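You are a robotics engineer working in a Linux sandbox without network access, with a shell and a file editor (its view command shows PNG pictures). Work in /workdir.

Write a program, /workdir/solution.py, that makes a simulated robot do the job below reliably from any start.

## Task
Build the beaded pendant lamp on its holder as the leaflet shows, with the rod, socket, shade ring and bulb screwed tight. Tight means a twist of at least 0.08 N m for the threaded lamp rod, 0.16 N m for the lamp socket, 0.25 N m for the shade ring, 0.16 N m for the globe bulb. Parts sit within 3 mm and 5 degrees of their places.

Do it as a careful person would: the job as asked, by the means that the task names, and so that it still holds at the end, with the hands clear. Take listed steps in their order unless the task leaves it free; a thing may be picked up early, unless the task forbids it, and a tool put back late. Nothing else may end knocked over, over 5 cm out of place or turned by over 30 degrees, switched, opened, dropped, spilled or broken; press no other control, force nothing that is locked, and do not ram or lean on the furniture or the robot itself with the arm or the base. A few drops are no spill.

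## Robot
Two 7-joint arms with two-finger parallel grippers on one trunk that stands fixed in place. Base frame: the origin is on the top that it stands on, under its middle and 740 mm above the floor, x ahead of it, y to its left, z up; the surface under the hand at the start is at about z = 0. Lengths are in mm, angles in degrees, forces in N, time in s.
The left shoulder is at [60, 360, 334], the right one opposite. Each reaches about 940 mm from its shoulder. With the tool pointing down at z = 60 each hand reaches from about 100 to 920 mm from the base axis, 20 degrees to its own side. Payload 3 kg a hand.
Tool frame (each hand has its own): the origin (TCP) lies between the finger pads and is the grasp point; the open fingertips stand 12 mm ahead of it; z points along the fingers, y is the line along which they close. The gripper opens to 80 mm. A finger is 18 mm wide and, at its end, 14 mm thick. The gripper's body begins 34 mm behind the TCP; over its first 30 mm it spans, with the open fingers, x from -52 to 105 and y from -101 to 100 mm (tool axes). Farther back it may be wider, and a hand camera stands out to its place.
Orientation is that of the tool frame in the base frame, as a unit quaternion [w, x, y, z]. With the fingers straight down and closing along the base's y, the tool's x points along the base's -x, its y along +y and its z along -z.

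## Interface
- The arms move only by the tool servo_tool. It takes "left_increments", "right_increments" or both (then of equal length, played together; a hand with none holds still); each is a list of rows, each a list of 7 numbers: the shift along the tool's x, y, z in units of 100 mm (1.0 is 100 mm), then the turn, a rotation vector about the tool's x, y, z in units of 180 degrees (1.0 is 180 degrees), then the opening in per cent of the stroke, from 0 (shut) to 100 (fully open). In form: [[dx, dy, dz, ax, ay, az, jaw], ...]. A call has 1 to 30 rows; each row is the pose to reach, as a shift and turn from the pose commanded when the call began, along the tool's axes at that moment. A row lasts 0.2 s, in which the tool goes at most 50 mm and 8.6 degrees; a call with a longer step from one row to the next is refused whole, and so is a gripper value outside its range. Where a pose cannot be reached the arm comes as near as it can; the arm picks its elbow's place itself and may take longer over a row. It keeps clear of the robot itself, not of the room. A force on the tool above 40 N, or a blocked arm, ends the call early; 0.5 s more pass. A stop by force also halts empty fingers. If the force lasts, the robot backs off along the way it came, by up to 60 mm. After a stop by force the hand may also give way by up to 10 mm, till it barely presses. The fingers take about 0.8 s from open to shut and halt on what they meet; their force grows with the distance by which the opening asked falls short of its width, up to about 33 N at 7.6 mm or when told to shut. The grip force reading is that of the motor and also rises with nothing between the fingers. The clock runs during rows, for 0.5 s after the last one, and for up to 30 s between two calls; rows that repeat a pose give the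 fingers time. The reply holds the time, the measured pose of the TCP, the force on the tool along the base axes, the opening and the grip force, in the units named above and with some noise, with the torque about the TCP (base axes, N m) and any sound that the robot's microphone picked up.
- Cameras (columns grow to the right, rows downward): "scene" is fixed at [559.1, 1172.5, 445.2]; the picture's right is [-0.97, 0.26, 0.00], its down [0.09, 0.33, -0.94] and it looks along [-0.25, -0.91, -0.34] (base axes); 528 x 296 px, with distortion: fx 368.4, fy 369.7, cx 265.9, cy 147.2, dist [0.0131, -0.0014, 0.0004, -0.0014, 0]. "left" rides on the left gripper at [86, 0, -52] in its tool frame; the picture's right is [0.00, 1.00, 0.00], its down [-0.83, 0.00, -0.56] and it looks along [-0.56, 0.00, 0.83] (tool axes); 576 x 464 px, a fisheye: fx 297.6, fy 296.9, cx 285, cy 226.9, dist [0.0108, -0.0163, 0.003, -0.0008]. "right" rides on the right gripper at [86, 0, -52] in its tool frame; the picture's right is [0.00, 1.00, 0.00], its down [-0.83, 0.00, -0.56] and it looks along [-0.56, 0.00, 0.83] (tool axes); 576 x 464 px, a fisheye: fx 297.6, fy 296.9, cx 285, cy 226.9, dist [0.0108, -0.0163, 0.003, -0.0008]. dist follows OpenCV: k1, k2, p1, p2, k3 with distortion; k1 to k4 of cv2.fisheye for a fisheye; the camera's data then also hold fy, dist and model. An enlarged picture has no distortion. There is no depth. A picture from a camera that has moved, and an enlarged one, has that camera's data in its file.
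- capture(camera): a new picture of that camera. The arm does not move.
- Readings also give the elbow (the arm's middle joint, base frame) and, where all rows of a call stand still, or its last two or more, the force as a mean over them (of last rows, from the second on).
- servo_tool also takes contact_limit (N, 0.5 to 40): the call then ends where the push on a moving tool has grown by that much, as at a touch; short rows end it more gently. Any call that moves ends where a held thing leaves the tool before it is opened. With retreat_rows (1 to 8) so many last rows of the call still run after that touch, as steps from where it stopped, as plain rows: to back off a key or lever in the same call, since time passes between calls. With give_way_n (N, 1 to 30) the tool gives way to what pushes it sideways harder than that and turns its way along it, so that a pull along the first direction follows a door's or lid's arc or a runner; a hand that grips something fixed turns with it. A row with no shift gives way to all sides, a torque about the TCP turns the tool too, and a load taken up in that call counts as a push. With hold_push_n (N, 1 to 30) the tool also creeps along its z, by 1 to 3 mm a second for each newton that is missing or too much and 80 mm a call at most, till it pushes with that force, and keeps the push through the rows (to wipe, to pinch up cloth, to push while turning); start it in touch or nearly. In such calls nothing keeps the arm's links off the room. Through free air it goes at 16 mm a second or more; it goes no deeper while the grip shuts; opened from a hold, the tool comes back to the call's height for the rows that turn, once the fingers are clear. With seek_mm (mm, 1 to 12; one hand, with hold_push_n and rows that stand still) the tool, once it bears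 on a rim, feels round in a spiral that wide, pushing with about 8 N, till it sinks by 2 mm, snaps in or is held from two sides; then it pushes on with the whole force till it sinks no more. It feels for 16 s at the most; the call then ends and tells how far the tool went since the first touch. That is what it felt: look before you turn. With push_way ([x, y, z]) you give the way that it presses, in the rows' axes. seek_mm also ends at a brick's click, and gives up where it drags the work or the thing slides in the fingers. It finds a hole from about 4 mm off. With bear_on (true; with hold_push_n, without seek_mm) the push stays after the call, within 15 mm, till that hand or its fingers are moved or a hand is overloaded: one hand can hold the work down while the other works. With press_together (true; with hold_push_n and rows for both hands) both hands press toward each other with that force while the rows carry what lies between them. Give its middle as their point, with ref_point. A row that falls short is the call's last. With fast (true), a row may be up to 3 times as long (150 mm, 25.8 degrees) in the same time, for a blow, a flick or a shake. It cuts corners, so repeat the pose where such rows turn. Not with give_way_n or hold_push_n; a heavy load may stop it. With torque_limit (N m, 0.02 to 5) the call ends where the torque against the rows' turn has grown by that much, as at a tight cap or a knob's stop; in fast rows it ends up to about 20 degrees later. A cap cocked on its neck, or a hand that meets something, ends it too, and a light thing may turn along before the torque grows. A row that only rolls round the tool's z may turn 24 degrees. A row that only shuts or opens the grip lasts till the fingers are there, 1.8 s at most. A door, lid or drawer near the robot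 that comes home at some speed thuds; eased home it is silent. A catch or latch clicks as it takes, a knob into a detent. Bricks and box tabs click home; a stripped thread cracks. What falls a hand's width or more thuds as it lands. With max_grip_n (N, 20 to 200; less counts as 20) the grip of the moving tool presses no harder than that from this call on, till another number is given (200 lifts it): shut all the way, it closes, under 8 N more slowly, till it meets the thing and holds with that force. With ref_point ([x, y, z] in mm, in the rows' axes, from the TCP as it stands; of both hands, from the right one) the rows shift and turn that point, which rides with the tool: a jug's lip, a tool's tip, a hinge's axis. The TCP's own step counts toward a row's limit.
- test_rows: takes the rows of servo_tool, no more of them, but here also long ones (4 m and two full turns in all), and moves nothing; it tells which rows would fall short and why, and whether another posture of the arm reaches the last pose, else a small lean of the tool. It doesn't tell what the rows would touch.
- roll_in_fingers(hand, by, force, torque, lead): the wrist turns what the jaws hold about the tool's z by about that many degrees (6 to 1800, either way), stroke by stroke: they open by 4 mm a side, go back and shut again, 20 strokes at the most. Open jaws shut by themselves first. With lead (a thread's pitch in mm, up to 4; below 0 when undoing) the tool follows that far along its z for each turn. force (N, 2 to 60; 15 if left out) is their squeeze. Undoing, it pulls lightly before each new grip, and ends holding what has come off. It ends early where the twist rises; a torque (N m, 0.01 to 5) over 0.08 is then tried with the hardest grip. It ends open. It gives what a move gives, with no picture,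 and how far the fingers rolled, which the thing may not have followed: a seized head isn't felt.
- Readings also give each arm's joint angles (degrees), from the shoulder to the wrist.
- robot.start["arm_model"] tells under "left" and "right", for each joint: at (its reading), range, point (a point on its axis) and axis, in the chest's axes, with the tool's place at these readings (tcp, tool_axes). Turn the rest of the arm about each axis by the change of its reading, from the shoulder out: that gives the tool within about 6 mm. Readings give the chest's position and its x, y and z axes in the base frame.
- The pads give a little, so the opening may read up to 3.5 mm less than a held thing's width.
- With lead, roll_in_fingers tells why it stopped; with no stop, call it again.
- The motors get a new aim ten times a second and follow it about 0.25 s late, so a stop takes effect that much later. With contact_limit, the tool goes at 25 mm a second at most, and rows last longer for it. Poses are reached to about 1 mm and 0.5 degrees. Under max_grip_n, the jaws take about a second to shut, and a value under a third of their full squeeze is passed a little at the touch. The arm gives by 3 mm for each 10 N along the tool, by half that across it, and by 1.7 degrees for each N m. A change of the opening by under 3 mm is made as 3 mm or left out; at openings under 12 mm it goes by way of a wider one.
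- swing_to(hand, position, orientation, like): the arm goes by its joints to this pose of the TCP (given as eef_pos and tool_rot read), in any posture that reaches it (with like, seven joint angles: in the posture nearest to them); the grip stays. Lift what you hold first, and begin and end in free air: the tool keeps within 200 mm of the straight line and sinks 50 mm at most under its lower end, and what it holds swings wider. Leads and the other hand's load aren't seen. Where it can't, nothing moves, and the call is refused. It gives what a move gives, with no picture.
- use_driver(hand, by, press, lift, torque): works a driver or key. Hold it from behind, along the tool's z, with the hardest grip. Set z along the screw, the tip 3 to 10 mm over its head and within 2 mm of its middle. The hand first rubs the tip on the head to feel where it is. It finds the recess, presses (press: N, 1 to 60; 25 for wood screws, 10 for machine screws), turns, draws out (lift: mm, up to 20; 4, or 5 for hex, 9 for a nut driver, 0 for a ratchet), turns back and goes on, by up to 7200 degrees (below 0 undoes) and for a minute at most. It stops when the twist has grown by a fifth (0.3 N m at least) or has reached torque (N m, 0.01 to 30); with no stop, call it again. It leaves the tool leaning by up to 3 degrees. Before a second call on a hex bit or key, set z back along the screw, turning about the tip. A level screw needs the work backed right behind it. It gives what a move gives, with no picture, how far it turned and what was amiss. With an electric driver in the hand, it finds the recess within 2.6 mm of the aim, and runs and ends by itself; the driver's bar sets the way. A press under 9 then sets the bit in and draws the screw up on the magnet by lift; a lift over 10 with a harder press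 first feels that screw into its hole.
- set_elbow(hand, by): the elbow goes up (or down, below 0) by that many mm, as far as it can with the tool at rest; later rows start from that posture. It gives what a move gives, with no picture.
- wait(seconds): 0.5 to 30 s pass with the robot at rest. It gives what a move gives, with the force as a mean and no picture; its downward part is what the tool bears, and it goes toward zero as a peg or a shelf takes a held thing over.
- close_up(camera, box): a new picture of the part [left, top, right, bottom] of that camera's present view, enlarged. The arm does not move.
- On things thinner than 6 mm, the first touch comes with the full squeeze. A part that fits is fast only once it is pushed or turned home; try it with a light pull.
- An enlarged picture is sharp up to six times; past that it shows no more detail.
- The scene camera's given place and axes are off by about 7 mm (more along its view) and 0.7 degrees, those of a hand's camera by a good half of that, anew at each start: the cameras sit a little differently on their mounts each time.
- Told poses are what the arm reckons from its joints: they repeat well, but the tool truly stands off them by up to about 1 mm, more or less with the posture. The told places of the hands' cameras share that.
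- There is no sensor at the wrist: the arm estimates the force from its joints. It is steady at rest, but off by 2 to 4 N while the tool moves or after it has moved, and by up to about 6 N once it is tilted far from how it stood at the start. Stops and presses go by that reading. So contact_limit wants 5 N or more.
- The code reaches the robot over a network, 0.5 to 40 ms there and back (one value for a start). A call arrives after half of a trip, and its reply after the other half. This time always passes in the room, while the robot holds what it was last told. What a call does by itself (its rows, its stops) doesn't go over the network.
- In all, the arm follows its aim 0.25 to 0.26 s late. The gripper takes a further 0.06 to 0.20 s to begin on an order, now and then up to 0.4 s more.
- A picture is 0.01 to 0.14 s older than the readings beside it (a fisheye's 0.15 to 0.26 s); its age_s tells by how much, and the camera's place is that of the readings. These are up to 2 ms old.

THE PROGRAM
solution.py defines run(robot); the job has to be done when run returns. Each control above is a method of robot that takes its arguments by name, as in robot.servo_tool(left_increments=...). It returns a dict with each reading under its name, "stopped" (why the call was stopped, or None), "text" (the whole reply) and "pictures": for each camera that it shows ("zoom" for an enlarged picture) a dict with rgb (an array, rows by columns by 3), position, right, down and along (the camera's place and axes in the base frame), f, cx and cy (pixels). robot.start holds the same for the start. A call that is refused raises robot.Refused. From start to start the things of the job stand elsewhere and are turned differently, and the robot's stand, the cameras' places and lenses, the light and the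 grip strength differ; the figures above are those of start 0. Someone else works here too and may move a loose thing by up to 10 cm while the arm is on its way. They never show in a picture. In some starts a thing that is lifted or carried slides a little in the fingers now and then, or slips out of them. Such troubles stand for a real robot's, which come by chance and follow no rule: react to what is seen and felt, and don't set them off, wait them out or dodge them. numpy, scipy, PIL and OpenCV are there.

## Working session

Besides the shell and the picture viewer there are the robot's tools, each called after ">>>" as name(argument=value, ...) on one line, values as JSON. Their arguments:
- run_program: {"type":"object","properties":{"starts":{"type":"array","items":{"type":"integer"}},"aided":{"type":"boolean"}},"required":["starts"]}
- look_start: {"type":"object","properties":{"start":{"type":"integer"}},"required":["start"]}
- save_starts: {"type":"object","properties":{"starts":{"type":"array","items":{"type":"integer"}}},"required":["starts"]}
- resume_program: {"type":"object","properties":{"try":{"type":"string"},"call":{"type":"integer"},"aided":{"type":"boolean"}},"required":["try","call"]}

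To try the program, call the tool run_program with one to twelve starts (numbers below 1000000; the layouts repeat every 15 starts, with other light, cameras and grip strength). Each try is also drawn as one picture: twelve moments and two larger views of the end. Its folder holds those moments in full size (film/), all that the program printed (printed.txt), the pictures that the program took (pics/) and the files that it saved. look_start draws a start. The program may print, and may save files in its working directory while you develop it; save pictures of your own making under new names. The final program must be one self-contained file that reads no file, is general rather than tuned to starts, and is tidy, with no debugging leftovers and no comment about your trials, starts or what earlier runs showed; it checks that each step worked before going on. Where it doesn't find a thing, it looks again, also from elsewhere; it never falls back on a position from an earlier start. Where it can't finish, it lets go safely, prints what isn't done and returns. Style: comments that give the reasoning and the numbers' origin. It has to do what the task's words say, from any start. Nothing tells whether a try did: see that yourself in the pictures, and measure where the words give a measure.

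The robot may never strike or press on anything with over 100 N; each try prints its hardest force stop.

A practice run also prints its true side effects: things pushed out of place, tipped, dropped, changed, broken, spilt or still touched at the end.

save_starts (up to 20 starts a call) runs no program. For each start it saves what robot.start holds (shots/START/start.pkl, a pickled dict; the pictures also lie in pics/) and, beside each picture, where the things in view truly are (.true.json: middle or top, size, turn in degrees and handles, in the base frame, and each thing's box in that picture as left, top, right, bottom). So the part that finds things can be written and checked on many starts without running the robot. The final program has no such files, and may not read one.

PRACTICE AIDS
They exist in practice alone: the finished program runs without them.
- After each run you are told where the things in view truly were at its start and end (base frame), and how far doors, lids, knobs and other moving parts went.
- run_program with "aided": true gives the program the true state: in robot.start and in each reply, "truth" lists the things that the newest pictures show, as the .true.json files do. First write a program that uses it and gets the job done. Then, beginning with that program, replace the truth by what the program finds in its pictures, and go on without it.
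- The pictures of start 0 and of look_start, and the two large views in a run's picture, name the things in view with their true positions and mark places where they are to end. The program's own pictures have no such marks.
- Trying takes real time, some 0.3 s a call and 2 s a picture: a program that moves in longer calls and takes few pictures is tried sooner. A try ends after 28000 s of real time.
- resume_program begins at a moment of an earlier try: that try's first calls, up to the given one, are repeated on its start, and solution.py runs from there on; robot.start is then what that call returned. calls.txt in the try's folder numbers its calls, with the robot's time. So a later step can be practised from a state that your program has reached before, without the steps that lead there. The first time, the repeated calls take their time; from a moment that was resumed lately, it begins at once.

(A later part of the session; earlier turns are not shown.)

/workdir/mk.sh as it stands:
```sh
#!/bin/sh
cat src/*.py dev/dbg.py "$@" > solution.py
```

```bash
cd /workdir && cat src/50_scene.py dev/dbg.py dev/lg.sh; ./mk.sh; python -c "import solution"
```

```text
# ---------------------------------------------------------------- what stands where

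LENS, GAZE = np.array([86.0, 0, -52]), unit(np.array([-0.56, 0, 0.83]))     # a hand's camera in its tool axes
YAWS = np.arange(0, 360, 10.0)
SURE = 0.48     # agreement from which a part counts as seen: true ones get 0.55 to 0.9, others up to 0.45


class Thing:
    """A part at its place. As a solid to keep clear of, it is the hull round it."""

    SIDES = turn(UP, np.arange(-90, 91, 15.0))[:, :2, 0].T       # directions in the half section

    def __init__(self, part, pose):
        self.part, self.pose = part, pose
        self.middle = part.middle(pose)

    def distance(self, points):
        far = np.linalg.norm(points - self.middle, axis=-1) - np.hypot(self.part.radius, self.part.height / 2)
        near = points[far < 60] - self.pose.foot
        section = np.c_[np.linalg.norm(np.cross(near, self.pose.axis), axis=1), near @ self.pose.axis]
        far[far < 60] = (section @ self.SIDES - (self.part.corners @ self.SIDES).max(0)).max(1)
        return far


def resting_spread(pose):
    """How far a resting part may be from a guess: the support fixes its height, and its tilt if it stands."""
    return (8, 0.5, 0.1) if abs(pose.axis[2]) > 0.9999 else (8, 1, 5)


def in_the_way(solids, points, eye):
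    """Whether the solids hide each of the points from an eye (or from its own eye)."""
    way = points[..., None, :] + unit(eye - points)[..., None, :] * np.arange(0, 320, 8.0)[:, None]
    return np.min([solid.distance(way).min(-1) for solid in solids], 0) < 3


class Scene:
    """What the cameras have found: the fixed things, the loose parts and the lamp so far."""

    def __init__(self, hands, rng):
        self.hands, self.rng = hands, rng
        self.fixed, self.loose, self.built = [], [], []
        self.holes = {}         # the block's places for the rod and the bulb
        self.holder = self.board = self.top = None
        self.robot = [Ball(ball) for ball in np.concatenate([TRUNK] + [hand.stem() for hand in hands]) if ball[2] < 500]

    def lamp(self):
        return [self.board, Thing(BUSH, Pose(self.holder, UP))] + self.built

    def round_about(self, but=None):
        return self.fixed + [thing for thing in self.loose if thing is not but]

    def solids(self):
        return self.lamp() + self.round_about()

    def missing(self):
        return Counter(step.part for step in STEPS[len(self.built):]) - Counter(thing.part for thing in self.loose)

    def forget(self, thing, reach):
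        """Count a thing as missing, and the loose ones within reach mm of it."""
        self.built = [other for other in self.built if other is not thing]
        self.loose = [other for other in self.loose if apart(other.middle, thing.middle) > reach]

    def room(self, places):
        """How far places on the table are from the nearest thing."""
        return np.min([solid.distance(places + 8 * UP) for solid in self.solids() + self.robot], 0)

    def free_spots(self, part):
        """Places where a part may be set down, those first that lie well for both arms."""
        inside = ndimage.distance_transform_edt(np.pad(self.top, 1))[1:-1, 1:-1] * CELL
        spots = PLAN[::6, ::6][(np.minimum(inside - 50, self.room(PLAN)) > part.radius + 25)[::6, ::6]]
        awkward = sum((np.linalg.norm(spots - hand.base, axis=1) - 500) ** 2 for hand in self.hands)
        chosen = []
        for spot in spots[np.argsort(awkward + 0.3 * ((spots - self.holder) ** 2).sum(1))]:
            if all(apart(spot, other) > 70 for other in chosen):
                chosen.append(spot)
        return chosen[:10]

    def look_from(self, eyes, target, rolls, solids, hands=None):
        """Bring the handier camera to one of the eyes, facing the target; gives its hand, or None."""
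        axes = np.concatenate([turn(way, rolls) @ turn_onto(DOWN @ GAZE, way) @ DOWN for way in unit(target - eyes)])
        places = np.repeat(eyes, len(rolls), 0) - axes @ LENS
        choice = [(hand, hand.approaches(places, axes, 0, solids)) for hand in hands or self.hands]
        for hand, ways in sorted((pair for pair in choice if pair[1]), key=lambda pair: pair[1][0].cost):
            if hand.come_to(ways, solids):
                return hand
        return None

    def survey(self):
        """Find table, holder and leaflet from high above, and calibrate the cameras on the holder."""
        high = [Slab(280)]      # the leaflet, 265 mm, is the tallest thing
        for hand in self.hands:
            hand.move(at_height(hand.place, max(390, hand.place[2])), contact_limit=15)
        views = {hand: [] for hand in self.hands}
        # The first four stations cover what both arms reach; the others are looked from only if need be.
        for count, (x, y) in enumerate([(330, 280), (330, -280), (150, -110), (150, 130),
                                        (450, 0), (520, 450), (520, -450), (100, 600), (100, -600)], 1):
            hand = self.look_from(np.array([[x, y, 500.0]]), np.array([x + 125.0, y, 0]), np.arange(-20, 21, 10.0),
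                                  high, [self.hands[y < 0]])
            if hand:
                views[hand].append(hand.look())
                hand.top_colour = top_colour(views[hand])
            if count >= 4 and all(views.values()):
                looks = [(view, materials(view, hand.top_colour)) for hand in self.hands for view in views[hand]]
                score, place, yaw = best_place(looks, HOLDER_MARKS, np.arange(0, 180, 2))
                if score > 0.7 and self.find_leaflet(looks):
                    break
        else:
            raise Trouble("the holder or the leaflet is not to be seen")
        places = [self.gauge(hand, views[hand], place, yaw) for hand in self.hands]
        self.holder = np.mean(places, 0)
        self.board = Box(self.holder, turn(UP, yaw), [162, 162, 37])
        self.top = table_top(looks)
        self.find_leaflet(looks)

    def find_leaflet(self, looks):
        score, place, yaw = best_place(looks, LEAFLET_MARKS, np.arange(0, 360, 2))
        axes = turn(UP, yaw) @ turn([0, 1, 0], LEAN)
        # The box holds the sheet and its prop, with 10 mm to spare for what the fit may be off.
        self.fixed = [Box(place + axes @ [80, 0, 148], axes, [180, 440, 317])]
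        return score > 0.55

    def gauge(self, hand, far_views, place, yaw):
        """Calibrate a hand's camera, and give the holder's place. Rolling the wrist takes the camera
        round the holder, which tells its shift from the holder's; the far views tell its turn."""
        solids = self.fixed + [Slab(215)]       # the rod stands 208 mm tall
        views = [view for view in far_views if view.unhidden(place + 30 * UP)]
        for off, height in ((0, 250), (60, 250), (110, 260), (160, 280)):
            places = place + height * UP + off * turn(UP, self.rng.uniform(0, 360, len(YAWS)))[..., 0]
            way = hand.come_to(hand.approaches(places, pointing_down(YAWS), 0, solids, sweep=80), solids)
            for roll in (0, -80, 80) if way else ():
                if hand.travel(way.there + roll * ROLL, solids):
                    views.append(hand.enlarge(hand.look(), place + 18 * UP, 125))
            if way:
                score, found, _, mount = calibrate(views, place, yaw)
                if score > SURE:
                    hand.mount = mount
                    for view in far_views:
                        view.remount(mount)
                    return found
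        raise Trouble(f"the {hand.side} camera gets no clear view of the holder")

    def search(self, wanted, near, spread, fallen):
        """Look over the table for the wanted part and whatever else is missing, first within about
        spread mm of near. Places that were hidden or looked odd get another look from elsewhere."""
        doubt = self.top * (np.exp(-0.5 * ((PLAN - near) ** 2).sum(2) / spread ** 2) + 0.01)
        for count in range(24):
            if not self.missing() or count >= 10 and wanted not in self.missing():
                return
            doubt *= self.room(PLAN) > 10
            target = PLAN.reshape(-1, 3)[(ndimage.gaussian_filter(doubt, 60 / CELL) * (doubt > 0)).argmax()]
            doubt *= 1 - 0.7 * np.exp(-0.5 * ((PLAN - target) ** 2).sum(2) / 120 ** 2)
            unknown = Slab(max(part.stands + part.height for part in self.missing()) + 10)
            for slant in (10, 25, 40) if count < 8 else self.rng.permutation([10, 25, 40]):
                eyes = target + 420 * turn(UP, YAWS[::3]) @ turn([0, 1, 0], slant) @ UP
                eyes = eyes[~in_the_way(self.solids() + self.robot, target + 20 * UP, eyes)]
                hand = len(eyes) and self.look_from(eyes, target, YAWS[::3], self.solids() + [unknown])
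                if hand:
                    doubt *= self.scan(hand, fallen)
                    break

    def scan(self, hand, fallen):
        """Name what stands out from the bare top in this view. Gives for each cell how much of
        the doubt about it is left."""
        view, cells = hand.look(), PLAN + 8 * UP
        shown = self.top & view.unhidden(cells) & (unit(view.place - cells)[..., 2] > 0.72)
        odd = shown & (sample(materials(view, hand.top_colour), view.project(cells))[..., 0] < 0.5)
        blobs = odd.copy()
        blobs[odd] = ~in_the_way(self.solids(), cells[odd], view.place)
        sizes = ndimage.distance_transform_edt(ndimage.binary_fill_holes(blobs)) * CELL
        while self.missing() and sizes.max() > 8:
            point, size = cells.reshape(-1, 3)[sizes.argmax()], sizes.max()
            thing = self.recognise(hand.enlarge(view, point, 1.3 * size + 35), point, size, fallen)
            sizes[np.linalg.norm(cells - point, axis=2) < 1.4 * size + 4] = 0
            if thing:
                self.note(thing)
                sizes[sizes > 0] *= ~in_the_way([thing], cells[sizes > 0], view.place)
        for part in (BULB, ROD):
            if part in self.missing():
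                self.look_in_block(hand, view, part)
        return np.where(odd, 0.6, ~shown)

    def recognise(self, view, point, size, fallen):
        """The part that explains most of the edges round a blob of that radius, or None."""
        pixel, guesses = view.project(point), []
        for part in {step.part for step in STEPS[len(self.built):]} - {ROD}:
            if not 0.45 * size < part.radius < 1.3 * size + 25:
                continue
            poses = [Pose(part.stands * UP, UP)]
            if fallen and part in self.missing():
                poses += [part.resting(0 * UP, turn(UP, yaw) @ turn([0, 1, 0], tilt) @ UP, 0)
                          for tilt in [0, *part.lies] for yaw in (range(0, 360, 20) if tilt % 180 else [0])]
            poses = [Pose(pose.foot + at_height(view.on_level(pixel, part.middle(pose)[2]), 0), pose.axis)
                     for pose in poses]
            slid = [shifted(view, part, pose, 22, resting_spread(pose)) for pose in poses]
            for _, pose in sorted(slid, key=lambda pair: -pair[0])[:4]:
                score, pose = sight(view, part, pose, 2, resting_spread(pose))
                edges = len(view.trace(*part.outline(pose, view.place))[0])
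                guesses.append(((score - 0.35) * edges, score, Thing(part, pose)))
        _, score, thing = max(guesses, key=lambda guess: guess[0], default=(0, 0, None))
        return thing if score > SURE else None

    def note(self, thing):
        """Add a part that was seen. If none of its kind is missing, the nearest one has moved."""
        alike = [other for other in self.loose if other.part is thing.part]
        nearest = min(alike, key=lambda other: apart(other.middle, thing.middle), default=None)
        if nearest and (thing.part not in self.missing() or apart(nearest.middle, thing.middle) < 15):
            self.loose.remove(nearest)
        self.loose.append(thing)

    def look_in_block(self, hand, view, part):
        """Bulb and rod stand 58 mm apart in a block. The rod is too thin to make a blob, and
        either may lean once it has dropped back into its wide hole."""
        bulb = self.holes.get(BULB, next((thing.pose for thing in self.loose if thing.part is BULB), None))
        if bulb is None or apart(bulb.foot, view.place) > 260:
            return
        if part in self.holes:
            poses = [Pose(self.holes[part].foot, turn(way, lean) @ UP)
                     for way in turn(UP, YAWS[::3])[..., 0] for lean in (1, 3, 5.5, 8)]
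        else:
            poses = [Pose(at_height(bulb.foot, ROD.stands) + 58 * way, UP) for way in turn(UP, YAWS)[..., 0]]
        view, spread = hand.enlarge(view, bulb.foot + part.height / 2 * UP, part.height / 2 + 35), (4, 0.5, 1)
        _, pose = max((shifted(view, part, pose, 6, spread) for pose in poses), key=lambda pair: pair[0])
        score, pose = sight(view, part, pose, 2, spread)
        if score > SURE:
            self.note(Thing(part, pose))
            if not self.holes:
                self.holes = {BULB: bulb, ROD: Pose(pose.foot, UP)}
                x, y, _ = way = unit(at_height(pose.foot - bulb.foot, 0))
                self.fixed.append(Box(at_height(bulb.foot, 0) + 24 * way, turn(UP, np.degrees(np.arctan2(y, x))),
                                      [134, 56, 52]))


# ---- development log (not part of the final program)
import time, pickle
np.set_printoptions(precision=1, suppress=True, linewidth=220)
_log=open('log.txt','w'); _S={'calls':0,'clock':0,'truth':[]}
def LOG(*a): print(f"[{_S['calls']} {_S['clock']:.0f}s]",*a,file=_log,flush=True)
def _gaps(side,q):
    h=_S.get(side)
    return h and (h.space([]).clearances(np.array([h.joints if q is None else q]))[0].round(),h.joints.round(),h.other.joints.round())
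_HI=Hand.__init__
def _hi(s,*a): _HI(s,*a); _S[s.side]=s
Hand.__init__=_hi
class _Robot:
    def __init__(s,r): s._r=r; s.start=r.start; s.Refused=r.Refused
    def __getattr__(s,n):
        def call(**k):
            try: r=getattr(s._r,n)(**k)
            except s._r.Refused as e:
                LOG('refused',n,str(e)[:30],k.get('hand'),np.round(k.get('like',0)),_gaps(k.get('hand'),k.get('like'))); raise
            _S['calls']+=1; _S['clock']=r.get('clock',_S['clock'])
            for p in (r.get('pictures') or {}).values(): p['call']=_S['calls']
            if r.get('truth') and n=='capture': _S['truth']=r['truth']
            heard=[l for l in r['text'].split('\n') if 'heard' in l]
            if n=='test_rows' and 'every row is in reach' not in r['text']: LOG('test_rows',r['text'][r['text'].find('('):][:70].replace('\n',' '),_gaps(r['text'].split()[0],None))
            if r.get('stopped') or heard or n=='roll_in_fingers' or 'seek_mm' in k:
                side=k.get('hand') or ('left' if 'left_increments' in k else 'right')
                LOG('  ',n,side,r.get(side+'_eef_pos'),'w',r.get(side+'_gripper_width'),'F',r.get(side+'_wrist_force'),(r.get('stopped') or '')[:110],heard or '',r.get('fingers rolled',''),r.get('strokes',''))
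            return r
        return call
_V=View.__init__
def _vi(s,p,*a): _V(s,p,*a); s.call=p.get('call'); s.mount=a[0]
View.__init__=_vi
_sights=[]; _sight=sight
def sight(view,shape,pose,reach,spread):
    s,p=_sight(view,shape,pose,reach,spread); n=getattr(getattr(shape,'shape',shape),'name',None) or {id(BUSH):'bush',id(TIP):'tip'}.get(id(shape),'nut')
    import sys; who=sys._getframe(1).f_code.co_name
    _sights.append(dict(call=view.call,who=who,name=n,guess=tuple(pose),pose=tuple(p),score=s,reach=reach,spread=spread,mount=view.mount))
    if who!='recognise':
        t=min(_S['truth'],key=lambda t:np.linalg.norm(t['centre']-(p.foot+p.axis*shape.height/2)),default=None)
        LOG('   sight',who,n,f'pic {view.call} {s:.2f}',p.foot,'d',p.foot-pose.foot,f'tilt {angle_between(p.axis,UP):.1f}',(t['name'],t['centre'],t.get('tilt')) if t else '')
    return s,p
_cal=calibrate
def calibrate(*a):
    r=_cal(*a); LOG('calibrate',len(a[0]),f'{r[0]:.2f}',r[1],f'{r[2]:.1f}',r[3][:3],np.round(r[3][3:],2).tolist()); return r
_bp=best_place
def best_place(*a):
    r=_bp(*a); LOG('best_place',f'{r[0]:.2f}',r[1:]); return r
def _wrap(c,n,f):
    o=getattr(c,n)
    def w(s,*a,**k):
        r=o(s,*a,**k); f(s,r,*a,**k); return r
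    setattr(c,n,w)
_wrap(Scene,'recognise',lambda s,r,v,p,size,*a,**k: LOG('  blob',p[:2],round(size),'pic',v.call,(r.part.name,r.pose.foot,round(angle_between(r.pose.axis,UP))) if r else None, round(max([x['score'] for x in _sights if x['call']==v.call],default=0),2)))
_wrap(Scene,'look_from',lambda s,r,e,t,*a: LOG('look_from',t,r and (r.side,r.place)))
_wrap(Hand,'come_to',lambda s,r,ways,*a: LOG(' come_to',s.side,r and (round(r.cost),r.place,r.there.round(),'off',round(np.abs(s.joints-r.above).max())),'' if not ways or r is ways[0] else 'NOT FIRST'))
_wrap(Hand,'travel',lambda s,r,*a: r or LOG('  travel failed',s.side,s.joints,a[0]))
_print=print
def print(*a,**k):
    _print(*a,**k)
    if 'file' not in k: LOG('PRINT',*a)
_run=run
def run(robot):
    t0=time.time(); c0=time.process_time()
    try: _run(_Robot(robot))
    finally:
        pickle.dump(_sights,open('sights.pkl','wb')); _print(f"clock {_S['clock']:.0f} calls {_S['calls']} real {time.time()-t0:.0f} cpu {time.process_time()-c0:.0f}")
if 'Builder' in globals():
    _wrap(Builder,'plan',lambda s,r,t,*a: LOG('PLAN',t.part.name,t.pose.foot,r[0] and r[0].side,r[1:]))
    _wrap(Builder,'see_hold',lambda s,r: LOG('  hold',s.hold.foot,np.round(s.hold.axis,3).tolist(),'w',s.hand.width))
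    _lg=Builder.let_go
    def _lg2(s): LOG('  let go at',in_base(s.hold,s.hand.place,s.hand.axes).foot); _lg(s)
    Builder.let_go=_lg2
#!/bin/sh
# condensed log: lg.sh RUNDIR [from-pattern]
awk -v pat="${2:-PLAN}" '$0~pat{f=1} f' $1/log.txt | awk '{ if ($3=="refused") {n++} else { if(n) printf("(%d refused) ",n); n=0; print } }' | sed 's/array//g; s/  */ /g' | cut -c1-${W:-210}
```

>>> run_program(starts=[17,19,20,22,23,36], aided=true)

```text
start 17: the program ran to its end; ended at 1092 s after 667 calls; force stops 0; side effects: none; picture: runs/038_start17/film.png
truly, at the start (base frame, mm): pendant canopy middle [379.0, 464.0, 20.0], turned -91.0 degrees; brass collar middle [147.0, 89.0, 6.0], turned -64.0 degrees; large ribbed bead middle [198.0, 276.0, 21.0], turned -106.0 degrees; brass collar middle [264.0, 168.0, 6.0], turned -91.0 degrees; medium ribbed bead middle [234.0, 468.0, 18.0], turned -105.0 degrees; brass collar middle [216.0, 107.0, 6.0], turned -73.0 degrees; small ribbed bead middle [369.0, 314.0, 14.0], turned -75.0 degrees; socket cup middle [271.0, -172.0, 7.0], turned -119.0 degrees; drum shade middle [390.0, -215.0, 20.0], turned -89.0 degrees; threaded lamp rod middle [400.0, -314.0, 111.0], turned -90.0 degrees; lamp socket middle [374.0, -95.0, 24.0], turned -105.0 degrees; shade ring middle [201.0, -320.0, 7.0], turned -57.0 degrees; globe bulb middle [400.0, -372.0, 44.0], turned -90.0 degrees; leaflet middle [584.0, 148.0, 133.0], turned -89.0 degrees
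truly, at the end (base frame, mm): pendant canopy middle [270.0, 15.0, 38.0], turned 141.0 degrees; large ribbed bead middle [270.0, 15.0, 91.0], turned -94.0 degrees; brass collar middle [270.0, 15.0, 165.0], turned -99.0 degrees; medium ribbed bead middle [270.0, 14.0, 142.0], turned 165.0 degrees; small ribbed bead middle [270.0, 15.0, 185.0], turned -74.0 degrees; drum shade middle [270.0, 15.0, 239.0], turned -62.0 degrees; lamp socket middle [270.0, 15.0, 228.0], turned -35.0 degrees; shade ring middle [270.0, 15.0, 229.0], turned -134.0 degrees; globe bulb middle [270.0, 15.0, 268.0], turned 147.0 degrees; leaflet middle [584.0, 148.0, 133.0], turned -89.0 degrees
The lamp is built.
clock 1092 calls 657 real 1187 cpu 82

start 19: the program ran to its end; ended at 1086 s after 653 calls; force stops 0; side effects: none; picture: runs/038_start19/film.png
truly, at the start (base frame, mm): pendant canopy middle [444.0, 448.0, 20.0], turned -69.0 degrees; large ribbed bead middle [218.0, 306.0, 21.0], turned -100.0 degrees; medium ribbed bead middle [144.0, 473.0, 18.0], turned -107.0 degrees; brass collar middle [352.0, 196.0, 6.0], turned -80.0 degrees; small ribbed bead middle [273.0, 430.0, 14.0], turned -67.0 degrees; socket cup middle [272.0, -114.0, 7.0], turned -98.0 degrees; drum shade middle [398.0, -195.0, 20.0], turned -88.0 degrees; threaded lamp rod middle [400.0, -314.0, 111.0], turned -90.0 degrees; shade ring middle [276.0, -357.0, 7.0], turned -53.0 degrees; globe bulb middle [400.0, -372.0, 44.0], turned -90.0 degrees; leaflet middle [559.0, 133.0, 133.0], turned -98.0 degrees
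truly, at the end (base frame, mm): pendant canopy middle [270.0, 15.0, 38.0], turned -149.0 degrees; large ribbed bead middle [271.0, 15.0, 91.0], turned -159.0 degrees; medium ribbed bead middle [270.0, 14.0, 142.0], turned -158.0 degrees; brass collar middle [270.0, 15.0, 165.0], turned -94.0 degrees; small ribbed bead middle [270.0, 15.0, 185.0], turned -27.0 degrees; socket cup middle [270.0, 15.0, 206.0], turned -99.0 degrees; drum shade middle [270.0, 16.0, 239.0], turned -48.0 degrees; lamp socket middle [270.0, 15.0, 228.0], turned -41.0 degrees; shade ring middle [270.0, 15.0, 229.0], turned -93.0 degrees; globe bulb middle [270.0, 15.0, 268.0], turned 147.0 degrees; leaflet middle [559.0, 133.0, 133.0], turned -98.0 degrees
socket cup: it is no longer where it was
The lamp is built.
clock 1086 calls 652 real 1218 cpu 72

start 20: the program ran to its end; ended at 1100 s after 681 calls; force stops 0; side effects: none; picture: runs/038_start20/film.png
truly, at the start (base frame, mm): pendant canopy middle [393.0, 479.0, 20.0], turned -108.0 degrees; brass collar middle [235.0, 108.0, 6.0], turned -102.0 degrees; large ribbed bead middle [283.0, 342.0, 21.0], turned -100.0 degrees; brass collar middle [285.0, 157.0, 6.0], turned -98.0 degrees; brass collar middle [233.0, 168.0, 6.0], turned -116.0 degrees; small ribbed bead middle [278.0, 432.0, 14.0], turned -80.0 degrees; socket cup middle [162.0, -40.0, 7.0], turned -68.0 degrees; drum shade middle [398.0, -201.0, 20.0], turned -78.0 degrees; threaded lamp rod middle [400.0, -314.0, 111.0], turned -90.0 degrees; lamp socket middle [169.0, -163.0, 24.0], turned -62.0 degrees; shade ring middle [237.0, -363.0, 7.0], turned -119.0 degrees; globe bulb middle [400.0, -372.0, 44.0], turned -90.0 degrees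; leaflet middle [535.0, 141.0, 133.0], turned -80.0 degrees
truly, at the end (base frame, mm): pendant canopy middle [270.0, 14.0, 38.0], turned 175.0 degrees; drum shade middle [270.0, 15.0, 239.0], turned -40.0 degrees; lamp socket middle [270.0, 15.0, 228.0], turned -31.0 degrees; shade ring middle [270.0, 15.0, 229.0], turned 68.0 degrees; globe bulb middle [270.0, 15.0, 268.0], turned 146.0 degrees; leaflet middle [535.0, 141.0, 133.0], turned -80.0 degrees
shade: it is no longer where it was
The lamp is built.
clock 1100 calls 679 real 1202 cpu 90

start 22: the program ran to its end; ended at 777 s after 537 calls; force stops 0; side effects: pd bead medium is still touched; picture: runs/038_start22/film.png
truly, at the start (base frame, mm): pendant canopy middle [403.0, 478.0, 20.0], turned -84.0 degrees; brass collar middle [374.0, 110.0, 6.0], turned -125.0 degrees; large ribbed bead middle [190.0, 285.0, 21.0], turned -93.0 degrees; brass collar middle [201.0, 218.0, 6.0], turned -105.0 degrees; medium ribbed bead middle [360.0, 348.0, 18.0], turned -127.0 degrees; brass collar middle [292.0, 176.0, 6.0], turned -56.0 degrees; small ribbed bead middle [244.0, 397.0, 14.0], turned -123.0 degrees; socket cup middle [234.0, -152.0, 7.0], turned -71.0 degrees; drum shade middle [495.0, -150.0, 20.0], turned -97.0 degrees; threaded lamp rod middle [400.0, -314.0, 111.0], turned -90.0 degrees; lamp socket middle [352.0, -185.0, 24.0], turned -91.0 degrees; shade ring middle [191.0, -234.0, 7.0], turned -88.0 degrees; globe bulb middle [400.0, -372.0, 44.0], turned -90.0 degrees; leaflet middle [584.0, 212.0, 133.0], turned -89.0 degrees
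truly, at the end (base frame, mm): pendant canopy middle [270.0, 15.0, 38.0], turned -168.0 degrees; large ribbed bead middle [269.0, 15.0, 91.0], turned 24.0 degrees; brass collar middle [201.0, 218.0, 6.0], turned -105.0 degrees; medium ribbed bead middle [272.0, 17.0, 294.0], turned 153.0 degrees; brass collar middle [269.0, 15.0, 118.0], turned -66.0 degrees; small ribbed bead middle [244.0, 397.0, 14.0], turned -123.0 degrees; socket cup middle [234.0, -152.0, 7.0], turned -71.0 degrees; drum shade middle [495.0, -150.0, 20.0], turned -97.0 degrees; threaded lamp rod middle [270.0, 15.0, 119.0], turned -85.0 degrees; lamp socket middle [352.0, -185.0, 24.0], turned -91.0 degrees; shade ring middle [191.0, -234.0, 7.0], turned -88.0 degrees; globe bulb middle [400.0, -372.0, 44.0], turned -90.0 degrees; leaflet middle [584.0, 212.0, 133.0], turned -89.0 degrees
collar: the jaws shut to 0.0 mm, which is not its width
medium bead: it slipped out of the fingers
medium bead: it does not go on
medium bead: it does not go on
medium bead: there is no place to set it down
medium bead: it does not go on
medium bead: it does not go on
medium bead: it is no longer where it was
medium bead: it does not go on
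there is no place to set it down
Not done: medium bead, collar, small bead, socket cup, socket, shade, shade ring, bulb
clock 777 calls 537 real 925 cpu 110

start 23: the program ran to its end; ended at 1096 s after 652 calls; force stops 0; side effects: none; picture: runs/038_start23/film.png
truly, at the start (base frame, mm): pendant canopy middle [442.0, 456.0, 20.0], turned -91.0 degrees; brass collar middle [328.0, 109.0, 6.0], turned -56.0 degrees; large ribbed bead middle [195.0, 321.0, 21.0], turned -90.0 degrees; medium ribbed bead middle [201.0, 427.0, 18.0], turned -97.0 degrees; brass collar middle [274.0, 162.0, 6.0], turned -71.0 degrees; small ribbed bead middle [286.0, 354.0, 14.0], turned -108.0 degrees; socket cup middle [240.0, -156.0, 7.0], turned -90.0 degrees; drum shade middle [470.0, -167.0, 20.0], turned -89.0 degrees; threaded lamp rod middle [400.0, -314.0, 111.0], turned -90.0 degrees; globe bulb middle [400.0, -372.0, 44.0], turned -90.0 degrees; leaflet middle [538.0, 140.0, 133.0], turned -92.0 degrees
truly, at the end (base frame, mm): pendant canopy middle [270.0, 14.0, 38.0], turned -169.0 degrees; large ribbed bead middle [270.0, 16.0, 91.0], turned -42.0 degrees; brass collar middle [270.0, 15.0, 165.0], turned -125.0 degrees; medium ribbed bead middle [270.0, 15.0, 142.0], turned -137.0 degrees; brass collar middle [270.0, 15.0, 118.0], turned -61.0 degrees; drum shade middle [270.0, 15.0, 239.0], turned 1.0 degrees; lamp socket middle [270.0, 15.0, 228.0], turned -63.0 degrees; shade ring middle [270.0, 15.0, 229.0], turned -97.0 degrees; globe bulb middle [270.0, 15.0, 268.0], turned 152.0 degrees; leaflet middle [538.0, 140.0, 133.0], turned -92.0 degrees
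The lamp is built.
clock 1096 calls 652 real 1186 cpu 117

start 36: the program ran to its end; ended at 825 s after 671 calls; force stops 0; side effects: none; picture: runs/038_start36/film.png
truly, at the start (base frame, mm): pendant canopy middle [447.0, 471.0, 20.0], turned -99.0 degrees; brass collar middle [274.0, 145.0, 6.0], turned -106.0 degrees; large ribbed bead middle [212.0, 287.0, 21.0], turned -62.0 degrees; brass collar middle [299.0, 248.0, 6.0], turned -83.0 degrees; medium ribbed bead middle [148.0, 461.0, 18.0], turned -62.0 degrees; brass collar middle [370.0, 31.0, 6.0], turned -73.0 degrees; small ribbed bead middle [303.0, 306.0, 14.0], turned -83.0 degrees; socket cup middle [283.0, -159.0, 7.0], turned -79.0 degrees; drum shade middle [422.0, -198.0, 20.0], turned -104.0 degrees; threaded lamp rod middle [400.0, -314.0, 111.0], turned -90.0 degrees; shade ring middle [196.0, -372.0, 7.0], turned -118.0 degrees; globe bulb middle [400.0, -372.0, 44.0], turned -90.0 degrees; leaflet middle [536.0, 133.0, 133.0], turned -85.0 degrees
truly, at the end (base frame, mm): pendant canopy middle [270.0, 15.0, 38.0], turned -179.0 degrees; large ribbed bead middle [269.0, 14.0, 91.0], turned -61.0 degrees; brass collar middle [269.0, 15.0, 165.0], turned -102.0 degrees; medium ribbed bead middle [270.0, 16.0, 142.0], turned -155.0 degrees; brass collar middle [270.0, 14.0, 118.0], turned 124.0 degrees; small ribbed bead middle [269.0, 15.0, 185.0], turned -95.0 degrees; socket cup middle [269.0, 15.0, 206.0], turned -92.0 degrees; drum shade middle [423.0, -199.0, 20.0], turned -104.0 degrees; threaded lamp rod middle [270.0, 15.0, 119.0], turned -76.0 degrees; lamp socket middle [138.0, -246.0, 24.0], turned -93.0 degrees; shade ring middle [196.0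, -372.0, 7.0], turned -118.0 degrees; globe bulb middle [400.0, -372.0, 44.0], turned -90.0 degrees
canopy: it slipped out of the fingers
collar: it slipped out of the fingers
socket cup: it slipped out of the fingers
socket: the left arm finds no way to it
socket: the left arm finds no way to it
socket: the left arm finds no way to it
socket: the left arm finds no way to it
socket: the left arm finds no way to it
Not done: socket, shade, shade ring, bulb
clock 826 calls 601 real 851 cpu 112
```

```bash
cd /workdir; dev/lg.sh runs/038_start22 'PLAN collar' | tail -n +14 | head -120
```

```text
[243 373s] hold [ 3.3 0.9 14.2] [-0.261, 0.002, -0.965] w 23.2
[245 379s] let go at [270.1 14.5 174.7]
[246 380s] servo_tool right [269.9, 15.6, 189.3] w 33.1 F [-0.8, 0.4, 1.2] ['heard: thud'] 
[250 383s] sight check_seat collar pic 250 0.72 [269.8 14.3 57.9] d [ 0.1 -0.3 -0.1] tilt 0.1 ('brass collar', [269.0, 15.0, 64.0], 0)
[250 383s] PLAN large bead [189.7 284.6 -0.2] right (-15, True)
[256 395s] come_to right (31, ([189.7, 284.6, 21.8]), ([ 56., 46., 21., 109., -17., 16., -27.]), 'off', 0) 
[259 396s] sight close_in large bead pic 259 0.77 [190.8 284.9 0.4] d [1.1 0.3 0.5] tilt 0.0 ('large ribbed bead', [190.0, 285.0, 21.0], 0)
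[270 410s] come_to right (25, ([269.3, 14.1, 190. ]), ([ 49., 0., 10., 139., 3., 56., -172.]), 'off', 1) 
[275 412s] sight see_lamp tip pic 275 -0.00 [269.3 9.5 22. ] d [-0.4 -5.1 0. ] tilt 0.0 ('threaded lamp rod', [270.0, 15.0, 119.0], 0)
[279 415s] sight see_hold large bead pic 279 0.88 [269.3 13.4 240.6] d [-0.3 -1.5 -0.6] tilt 0.3 ('large ribbed bead', [269.0, 14.0, 261.0], 0)
[279 415s] hold [ 5.2 0.3 20.7] [-0.258, 0.003, -0.966] w 50.2
[281 421s] let go at [269.4 14.5 169.1]
[282 422s] servo_tool right [269.4, 15.0, 190.4] w 60.0 F [-1.8, -0.3, 0.4] ['heard: thud'] 
[286 425s] sight check_seat large bead pic 286 0.58 [269.5 14.3 69.8] d [-0.3 -0.3 -0.2] tilt 0.2 ('large ribbed bead', [269.0, 15.0, 91.0], 0)
[286 425s] PLAN collar [292.2 175.5 -0.2] right (0, True)
[290 430s] come_to right (25, ([292.2, 175.5, 13.3]), ([ 64., 38., 2., 117., -3., 25., -163.]), 'off', 4) 
[293 431s] sight close_in collar pic 293 0.90 [293. 175.6 -0.1] d [0.8 0. 0.1] tilt 0.0 ('brass collar', [292.0, 176.0, 6.0], 0)
[302 441s] come_to right (23, ([269.8, 14.6, 190. ]), ([ 59., -6., 2., 150., 0., 36., -160.]), 'off', 0) 
[307 444s] sight see_lamp tip pic 307 0.76 [270.6 14.5 21.7] d [ 0.9 -0.1 -0.3] tilt 0.0 ('threaded lamp rod', [270.0, 15.0, 119.0], 0)
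[311 447s] sight see_hold collar pic 311 0.69 [270.5 13.9 241.2] d [ 0.4 -0.6 0.2] tilt 0.1 ('brass collar', [270.0, 15.0, 247.0], 0)
[311 447s] hold [ 0.1 0.7 12.9] [0.001, 0.001, -1.0] w 22.4
[313 452s] let go at [270.4 14.6 176.9]
[318 456s] sight check_seat collar pic 318 0.81 [269.7 14.4 111.5] d [-0.9 -0.1 -0.5] tilt 0.1 ('brass collar', [269.0, 15.0, 118.0], 0)
[318 456s] PLAN medium bead [359.8 347.9 -0.2] right (0, True)
[323 464s] come_to right (23, ([359.8, 347.9, 18.3]), ([ 66., 66., 2., 60., -3., 54., -144.]), 'off', 3) 
[326 465s] sight close_in medium bead pic 326 0.74 [360.1 347.3 0. ] d [ 0.3 -0.6 0.3] tilt 0.0 ('medium ribbed bead', [360.0, 348.0, 18.0], 0)
[331 471s] servo_tool right [359.8, 347.6, 78.9] w 0.0 F [-1.5, -1.0, 0.4] stopped in row 4 (right hand): the held thing left the tool; the commanded pose is now the measured one 
[331 471s] PRINT medium bead: it slipped out of the fingers
[337 477s] come_to right (9, ([362.9, 353.8, 331.1]), ([ 65., 33., 7., 78., -24., 54., -127.]), 'off', 2) 
[337 477s] look_from [350. 345. 0.] ('right', ([362.7, 353.8, 331.2]))
[340 478s] blob [360. 350.] 21 pic 340 ('socket cup', ([357. , 344.9, -0. ]), 0) 0.5
[346 488s] come_to left (12, ([298.1, 238.9, 317.5]), ([ 22., -19., 3., 141., 2., 101., -7.]), 'off', 1) 
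[346 488s] look_from [205. 260. 0.] ('left', ([298. , 238.7, 317.5]))
[349 489s] blob [195. 180.] 25 pic 349 None 0.44
[350 489s] blob [175. 70.] 10 pic 350 None 0.37
[351 489s] blob [180. -35.] 10 pic 351 None 0.37
[352 489s] blob [200. 135.] 10 pic 352 None 0.31
[353 489s] blob [205. 105.] 10 pic 353 None 0.31
[356 496s] come_to right (9, ([ 578.4, -367.2, 327.7]), ([ 23., 15., -25., 99., -1., 97., 3.]), 'off', 2) 
[356 496s] look_from [ 565. -415. 0.] ('right', ([ 578.1, -367. , 328. ]))
[359 497s] blob [ 235. -155.] 25 pic 359 ('socket cup', ([ 234.7, -152.2, 0. ]), 0) 0.8
[360 497s] blob [ 435. -205.] 11 pic 360 None 0.45
[361 497s] blob [ 450. -220.] 11 pic 361 None 0.42
[362 497s] blob [ 335. -215.] 10 pic 362 None 0.39
[363 497s] blob [ 470. -230.] 10 pic 363 None 0.48
[364 497s] blob [ 700. -525.] 10 pic 364 None 0.33
[369 510s] come_to left (14, ([ 88.1, -157.8, 327.8]), ([ 51., 12., 32., 104., 11., 90., 16.]), 'off', 3) 
[369 510s] look_from [ 40. -170. 0.] ('left', ([ 87.7, -157.3, 327.8]))
[372 511s] blob [ 415. -165.] 10 pic 372 None 0.36
[376 519s] come_to left (11, ([630.2, 548.3, 330. ]), ([-44., 22., 24., 91., 11., 86., 37.]), 'off', 2) 
[376 519s] look_from [660. 540. 0.] ('left', ([630.4, 548.5, 330.1]))
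[379 520s] blob [350. 340.] 22 pic 379 ('medium bead', ([369.1, 335.3, 17.7]), 78) 0.54
[379 520s] PLAN medium bead [369.1 335.3 17.7] left (-45, True)
[385 537s] come_to left (40, ([362.1, 352. , 21.6]), ([-42., 18., 35., 160., 98., 22., 6.]), 'off', 4) 
[388 538s] sight close_in medium bead pic 388 0.65 [368.1 333.6 12.2] d [-1. -1.7 -5.5] tilt 65.5 ('medium ribbed bead', [360.0, 348.0, 18.0], 0)
[400 554s] come_to left (22, ([271.8, 15. , 190. ]), ([ -1., 7., 45., 138., 33., 70., -146.]), 'off', 7) 
[404 557s] sight see_lamp tip pic 404 0.24 [268.5 14.4 21.9] d [-1.7 -0.3 -0.1] tilt 0.0 ('brass collar', [269.0, 15.0, 118.0], 0)
[410 560s] sight see_hold medium bead pic 410 0.39 [270.1 14. 239.7] d [ 0.3 -0.8 -1.4] tilt 1.8 ('medium ribbed bead', [268.0, 14.0, 258.0], 65)
[410 560s] sight see_hold medium bead pic 410 0.35 [263.4 13.9 241.9] d [ 1. 0.5 -1.7] tilt 21.4 ('medium ribbed bead', [268.0, 14.0, 258.0], 65)
[410 560s] sight see_hold medium bead pic 410 0.45 [264.9 14. 241. ] d [ 0.1 0.1 -1.4] tilt 15.2 ('medium ribbed bead', [268.0, 14.0, 258.0], 65)
[410 560s] sight see_hold medium bead pic 410 0.55 [266.7 14.1 240.6] d [ 0. -0.1 -1.1] tilt 10.1 ('medium ribbed bead', [268.0, 14.0, 258.0], 65)
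[410 560s] sight see_hold medium bead pic 410 0.44 [268.5 14.4 239.9] d [ 0.6 0. -1.5] tilt 4.4 ('medium ribbed bead', [268.0, 14.0, 258.0], 65)
[410 560s] sight see_hold medium bead pic 410 0.43 [270. 14.8 239.8] d [ 1.1 0.2 -1.4] tilt 1.4 ('medium ribbed bead', [268.0, 14.0, 258.0], 65)
[410 560s] sight see_hold medium bead pic 410 0.37 [270.8 15.1 240. ] d [-0. 0.2 -1. ] tilt 3.0 ('medium ribbed bead', [268.0, 14.0, 258.0], 65)
[410 560s] sight see_hold medium bead pic 410 0.36 [271.2 15.2 240.1] d [-0.6 0.1 -0.9] tilt 5.0 ('medium ribbed bead', [268.0, 14.0, 258.0], 65)
[410 560s] sight see_hold medium bead pic 410 0.31 [272.7 14.6 240.2] d [-0.3 -0.8 -0.8] tilt 10.4 ('medium ribbed bead', [268.0, 14.0, 258.0], 65)
[410 560s] sight see_hold medium bead pic 410 0.35 [273.2 15.9 241.1] d [-1.9 0.2 -0.2] tilt 15.9 ('medium ribbed bead', [268.0, 14.0, 258.0], 65)
[410 560s] sight see_hold medium bead pic 410 0.33 [274.7 15.9 242.1] d [-2.9 -0.3 0.3] tilt 23.9 ('medium ribbed bead', [268.0, 14.0, 258.0], 65)
[410 560s] hold [10.1 0.1 17.4] [-0.577, -0.027, -0.816] w 40.3
[414 564s] servo_tool left [272.8, 14.4, 238.9] w 40.3 F [0.2, 1.1, 0.7] stopped in row 4 (left hand): the force on the tool changed by as much as was asked; the commanded pose now li 
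[415 581s] servo_tool left [270.1, 9.6, 238.6] w 40.3 F [1.6, -0.8, 4.7] 
[415 581s] PRINT medium bead: it does not go on
[420 585s] come_to left (15, ([271.6, 14.1, 190. ]), ([ 5., 4., 44., 137., 24., 67., -146.]), 'off', 0) 
[424 588s] sight see_lamp tip pic 424 0.00 [277.4 18.6 22.1] d [7.1 3.9 0.1] tilt 0.0 ('threaded lamp rod', [270.0, 15.0, 119.0], 0)
[428 590s] sight see_hold medium bead pic 428 0.48 [271.3 13.4 240.6] d [ 1.1 -1.3 -0.4] tilt 1.3 ('medium ribbed bead', [269.0, 15.0, 258.0], 58)
[428 590s] sight see_hold medium bead pic 428 0.32 [264.2 13.4 242.9] d [ 2.2 -1.4 -0.6] tilt 25.3 ('medium ribbed bead', [269.0, 15.0, 258.0], 58)
[428 590s] sight see_hold medium bead pic 428 0.39 [268.1 13.6 241.8] d [ 3.4 -1.2 -0.5] tilt 14.4 ('medium ribbed bead', [269.0, 15.0, 258.0], 58)
[428 590s] sight see_hold medium bead pic 428 0.42 [268.5 13.9 241.2] d [ 1.8 -0.9 -0.4] tilt 9.6 ('medium ribbed bead', [269.0, 15.0, 258.0], 58)
[428 590s] sight see_hold medium bead pic 428 0.44 [270.7 13.3 240.9] d [ 2.6 -1.5 -0.4] tilt 5.6 ('medium ribbed bead', [269.0, 15.0, 258.0], 58)
[428 590s] sight see_hold medium bead pic 428 0.46 [272.4 13.5 240.3] d [ 3.3 -1.3 -0.9] tilt 3.1 ('medium ribbed bead', [269.0, 15.0, 258.0], 58)
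[428 590s] sight see_hold medium bead pic 428 0.46 [272.1 14.8 240.5] d [ 0.9 0. -0.5] tilt 3.8 ('medium ribbed bead', [269.0, 15.0, 258.0], 58)
[428 590s] sight see_hold medium bead pic 428 0.49 [272.9 14.4 240.4] d [ 0.7 -0.4 -0.6] tilt 6.9 ('medium ribbed bead', [269.0, 15.0, 258.0], 58)
[428 590s] sight see_hold medium bead pic 428 0.51 [274.3 15.1 240.4] d [ 0.6 0.3 -0.7] tilt 10.5 ('medium ribbed bead', [269.0, 15.0, 258.0], 58)
[428 590s] sight see_hold medium bead pic 428 0.34 [275.6 14.8 240.8] d [-0.2 0.1 -0.6] tilt 16.1 ('medium ribbed bead', [269.0, 15.0, 258.0], 58)
[428 590s] sight see_hold medium bead pic 428 0.27 [279.8 24.4 239.5] d [ 1.2 9.7 -2.6] tilt 21.5 ('medium ribbed bead', [269.0, 15.0, 258.0], 58)
[428 590s] hold [11.5 1.4 17.2] [-0.588, -0.041, -0.808] w 40.3
[430 593s] servo_tool left [270.9, 15.0, 239.4] w 40.3 F [0.8, -0.6, 1.8] stopped in row 5 (left hand): the force on the tool changed by as much as was asked; the commanded pose now li 
[431 610s] servo_tool left [276.4, 13.1, 239.4] w 40.3 F [-0.7, 4.0, 5.6] 
[431 610s] PRINT medium bead: it does not go on
[433 611s] come_to left None 
[433 611s] PRINT medium bead: there is no place to set it down
[438 619s] come_to left (15, ([270.6, 14.9, 190. ]), ([ 10., 7., 41., 134., 17., 71., -149.]), 'off', 2) 
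[442 622s] sight see_lamp tip pic 442 0.00 [279.7 17.5 22.1] d [9.4 2.8 0.1] tilt 0.0 ('threaded lamp rod', [270.0, 15.0, 119.0], 0)
[446 624s] sight see_hold medium bead pic 446 0.47 [271.4 14.9 240.5] d [ 1.8 -0.1 -0.6] tilt 2.2 ('medium ribbed bead', [267.0, 16.0, 258.0], 59)
[446 624s] sight see_hold medium bead pic 446 0.37 [261.1 16.5 242.8] d [-0.3 0. -0.3] tilt 23.4 ('medium ribbed bead', [267.0, 16.0, 258.0], 59)
[446 624s] sight see_hold medium bead pic 446 0.48 [264.8 16.8 243.2] d [0.8 0.8 1.1] tilt 22.3 ('medium ribbed bead', [267.0, 16.0, 258.0], 59)
[446 624s] sight see_hold medium bead pic 446 0.45 [267.3 15.9 241.1] d [ 1.2 0.2 -0.4] tilt 8.7 ('medium ribbed bead', [267.0, 16.0, 258.0], 59)
[446 624s] sight see_hold medium bead pic 446 0.45 [267. 15.6 241.2] d [-0.5 0.2 -0. ] tilt 7.5 ('medium ribbed bead', [267.0, 16.0, 258.0], 59)
[446 624s] sight see_hold medium bead pic 446 0.52 [270.6 15.5 240.7] d [ 2. 0.3 -0.4] tilt 3.1 ('medium ribbed bead', [267.0, 16.0, 258.0], 59)
[446 624s] sight see_hold medium bead pic 446 0.42 [272.3 14.7 240.3] d [ 1.6 -0.1 -0.8] tilt 3.7 ('medium ribbed bead', [267.0, 16.0, 258.0], 59)
[446 624s] sight see_hold medium bead pic 446 0.38 [272.4 14.1 240.3] d [ 0.7 -0.5 -0.9] tilt 7.6 ('medium ribbed bead', [267.0, 16.0, 258.0], 59)
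[446 624s] sight see_hold medium bead pic 446 0.50 [274.7 14.1 239.9] d [ 1.5 -0.3 -1.5] tilt 8.8 ('medium ribbed bead', [267.0, 16.0, 258.0], 59)
[446 624s] sight see_hold medium bead pic 446 0.27 [276.4 12.4 240.3] d [ 1.2 -1.5 -1.5] tilt 16.1 ('medium ribbed bead', [267.0, 16.0, 258.0], 59)
[446 624s] sight see_hold medium bead pic 446 0.19 [275.3 13.5 238.6] d [-2.6 0.2 -4.2] tilt 22.0 ('medium ribbed bead', [267.0, 16.0, 258.0], 59)
[446 624s] hold [13.6 1.1 16.4] [-0.588, -0.077, -0.805] w 40.3
[448 627s] servo_tool left [268.8, 14.3, 239.1] w 40.3 F [-0.3, 0.0, 1.3] stopped in row 5 (left hand): the force on the tool changed by as much as was asked; the commanded pose now li 
[449 644s] servo_tool left [272.0, 9.6, 239.2] w 40.3 F [1.9, 1.7, 5.3] 
[449 644s] PRINT medium bead: it does not go on
[454 648s] come_to left (15, ([268.3, 14.3, 190. ]), ([ 14., 7., 37., 133., 16., 73., -147.]), 'off', 0) 
[458 650s] sight see_lamp tip pic 458 0.00 [277.9 17.3 22.1] d [7.7 2.6 0.1] tilt 0.0 ('threaded lamp rod', [270.0, 15.0, 119.0], 0)
[463 653s] sight see_hold medium bead pic 463 0.44 [271. 13.1 241.1] d [ 1.4 -1. -0.3] tilt 3.0 ('medium ribbed bead', [265.0, 15.0, 259.0], 59)
[463 653s] sight see_hold medium bead pic 463 0.38 [258.5 15.5 243.9] d [-2.5 -0.3 1.2] tilt 25.3 ('medium ribbed bead', [265.0, 15.0, 259.0], 59)
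[463 653s] sight see_hold medium bead pic 463 0.39 [262.9 15.1 244.2] d [-1. -0.2 2.4] tilt 22.1 ('medium ribbed bead', [265.0, 15.0, 259.0], 59)
[463 653s] sight see_hold medium bead pic 463 0.47 [266.4 14.1 242.1] d [ 0.4 -0.8 0.7] tilt 9.2 ('medium ribbed bead', [265.0, 15.0, 259.0], 59)
[463 653s] sight see_hold medium bead pic 463 0.51 [267.2 14. 242. ] d [-0.3 -0.6 0.6] tilt 7.6 ('medium ribbed bead', [265.0, 15.0, 259.0], 59)
[463 653s] sight see_hold medium bead pic 463 0.54 [270.2 14.2 241.5] d [ 1.6 -0.1 0.2] tilt 2.9 ('medium ribbed bead', [265.0, 15.0, 259.0], 59)
[463 653s] sight see_hold medium bead pic 463 0.48 [270.3 13.7 241.4] d [-0.4 -0.2 -0. ] tilt 3.9 ('medium ribbed bead', [265.0, 15.0, 259.0], 59)
[463 653s] sight see_hold medium bead pic 463 0.47 [272.5 12. 240.8] d [ 0.8 -1.7 -0.8] tilt 7.0 ('medium ribbed bead', [265.0, 15.0, 259.0], 59)
[463 653s] sight see_hold medium bead pic 463 0.53 [273.3 12.4 240.8] d [ 0.1 -0.9 -1.1] tilt 8.6 ('medium ribbed bead', [265.0, 15.0, 259.0], 59)
[463 653s] sight see_hold medium bead pic 463 0.37 [276. 11.4 240.7] d [ 0.7 -1.5 -1.8] tilt 14.7 ('medium ribbed bead', [265.0, 15.0, 259.0], 59)
```

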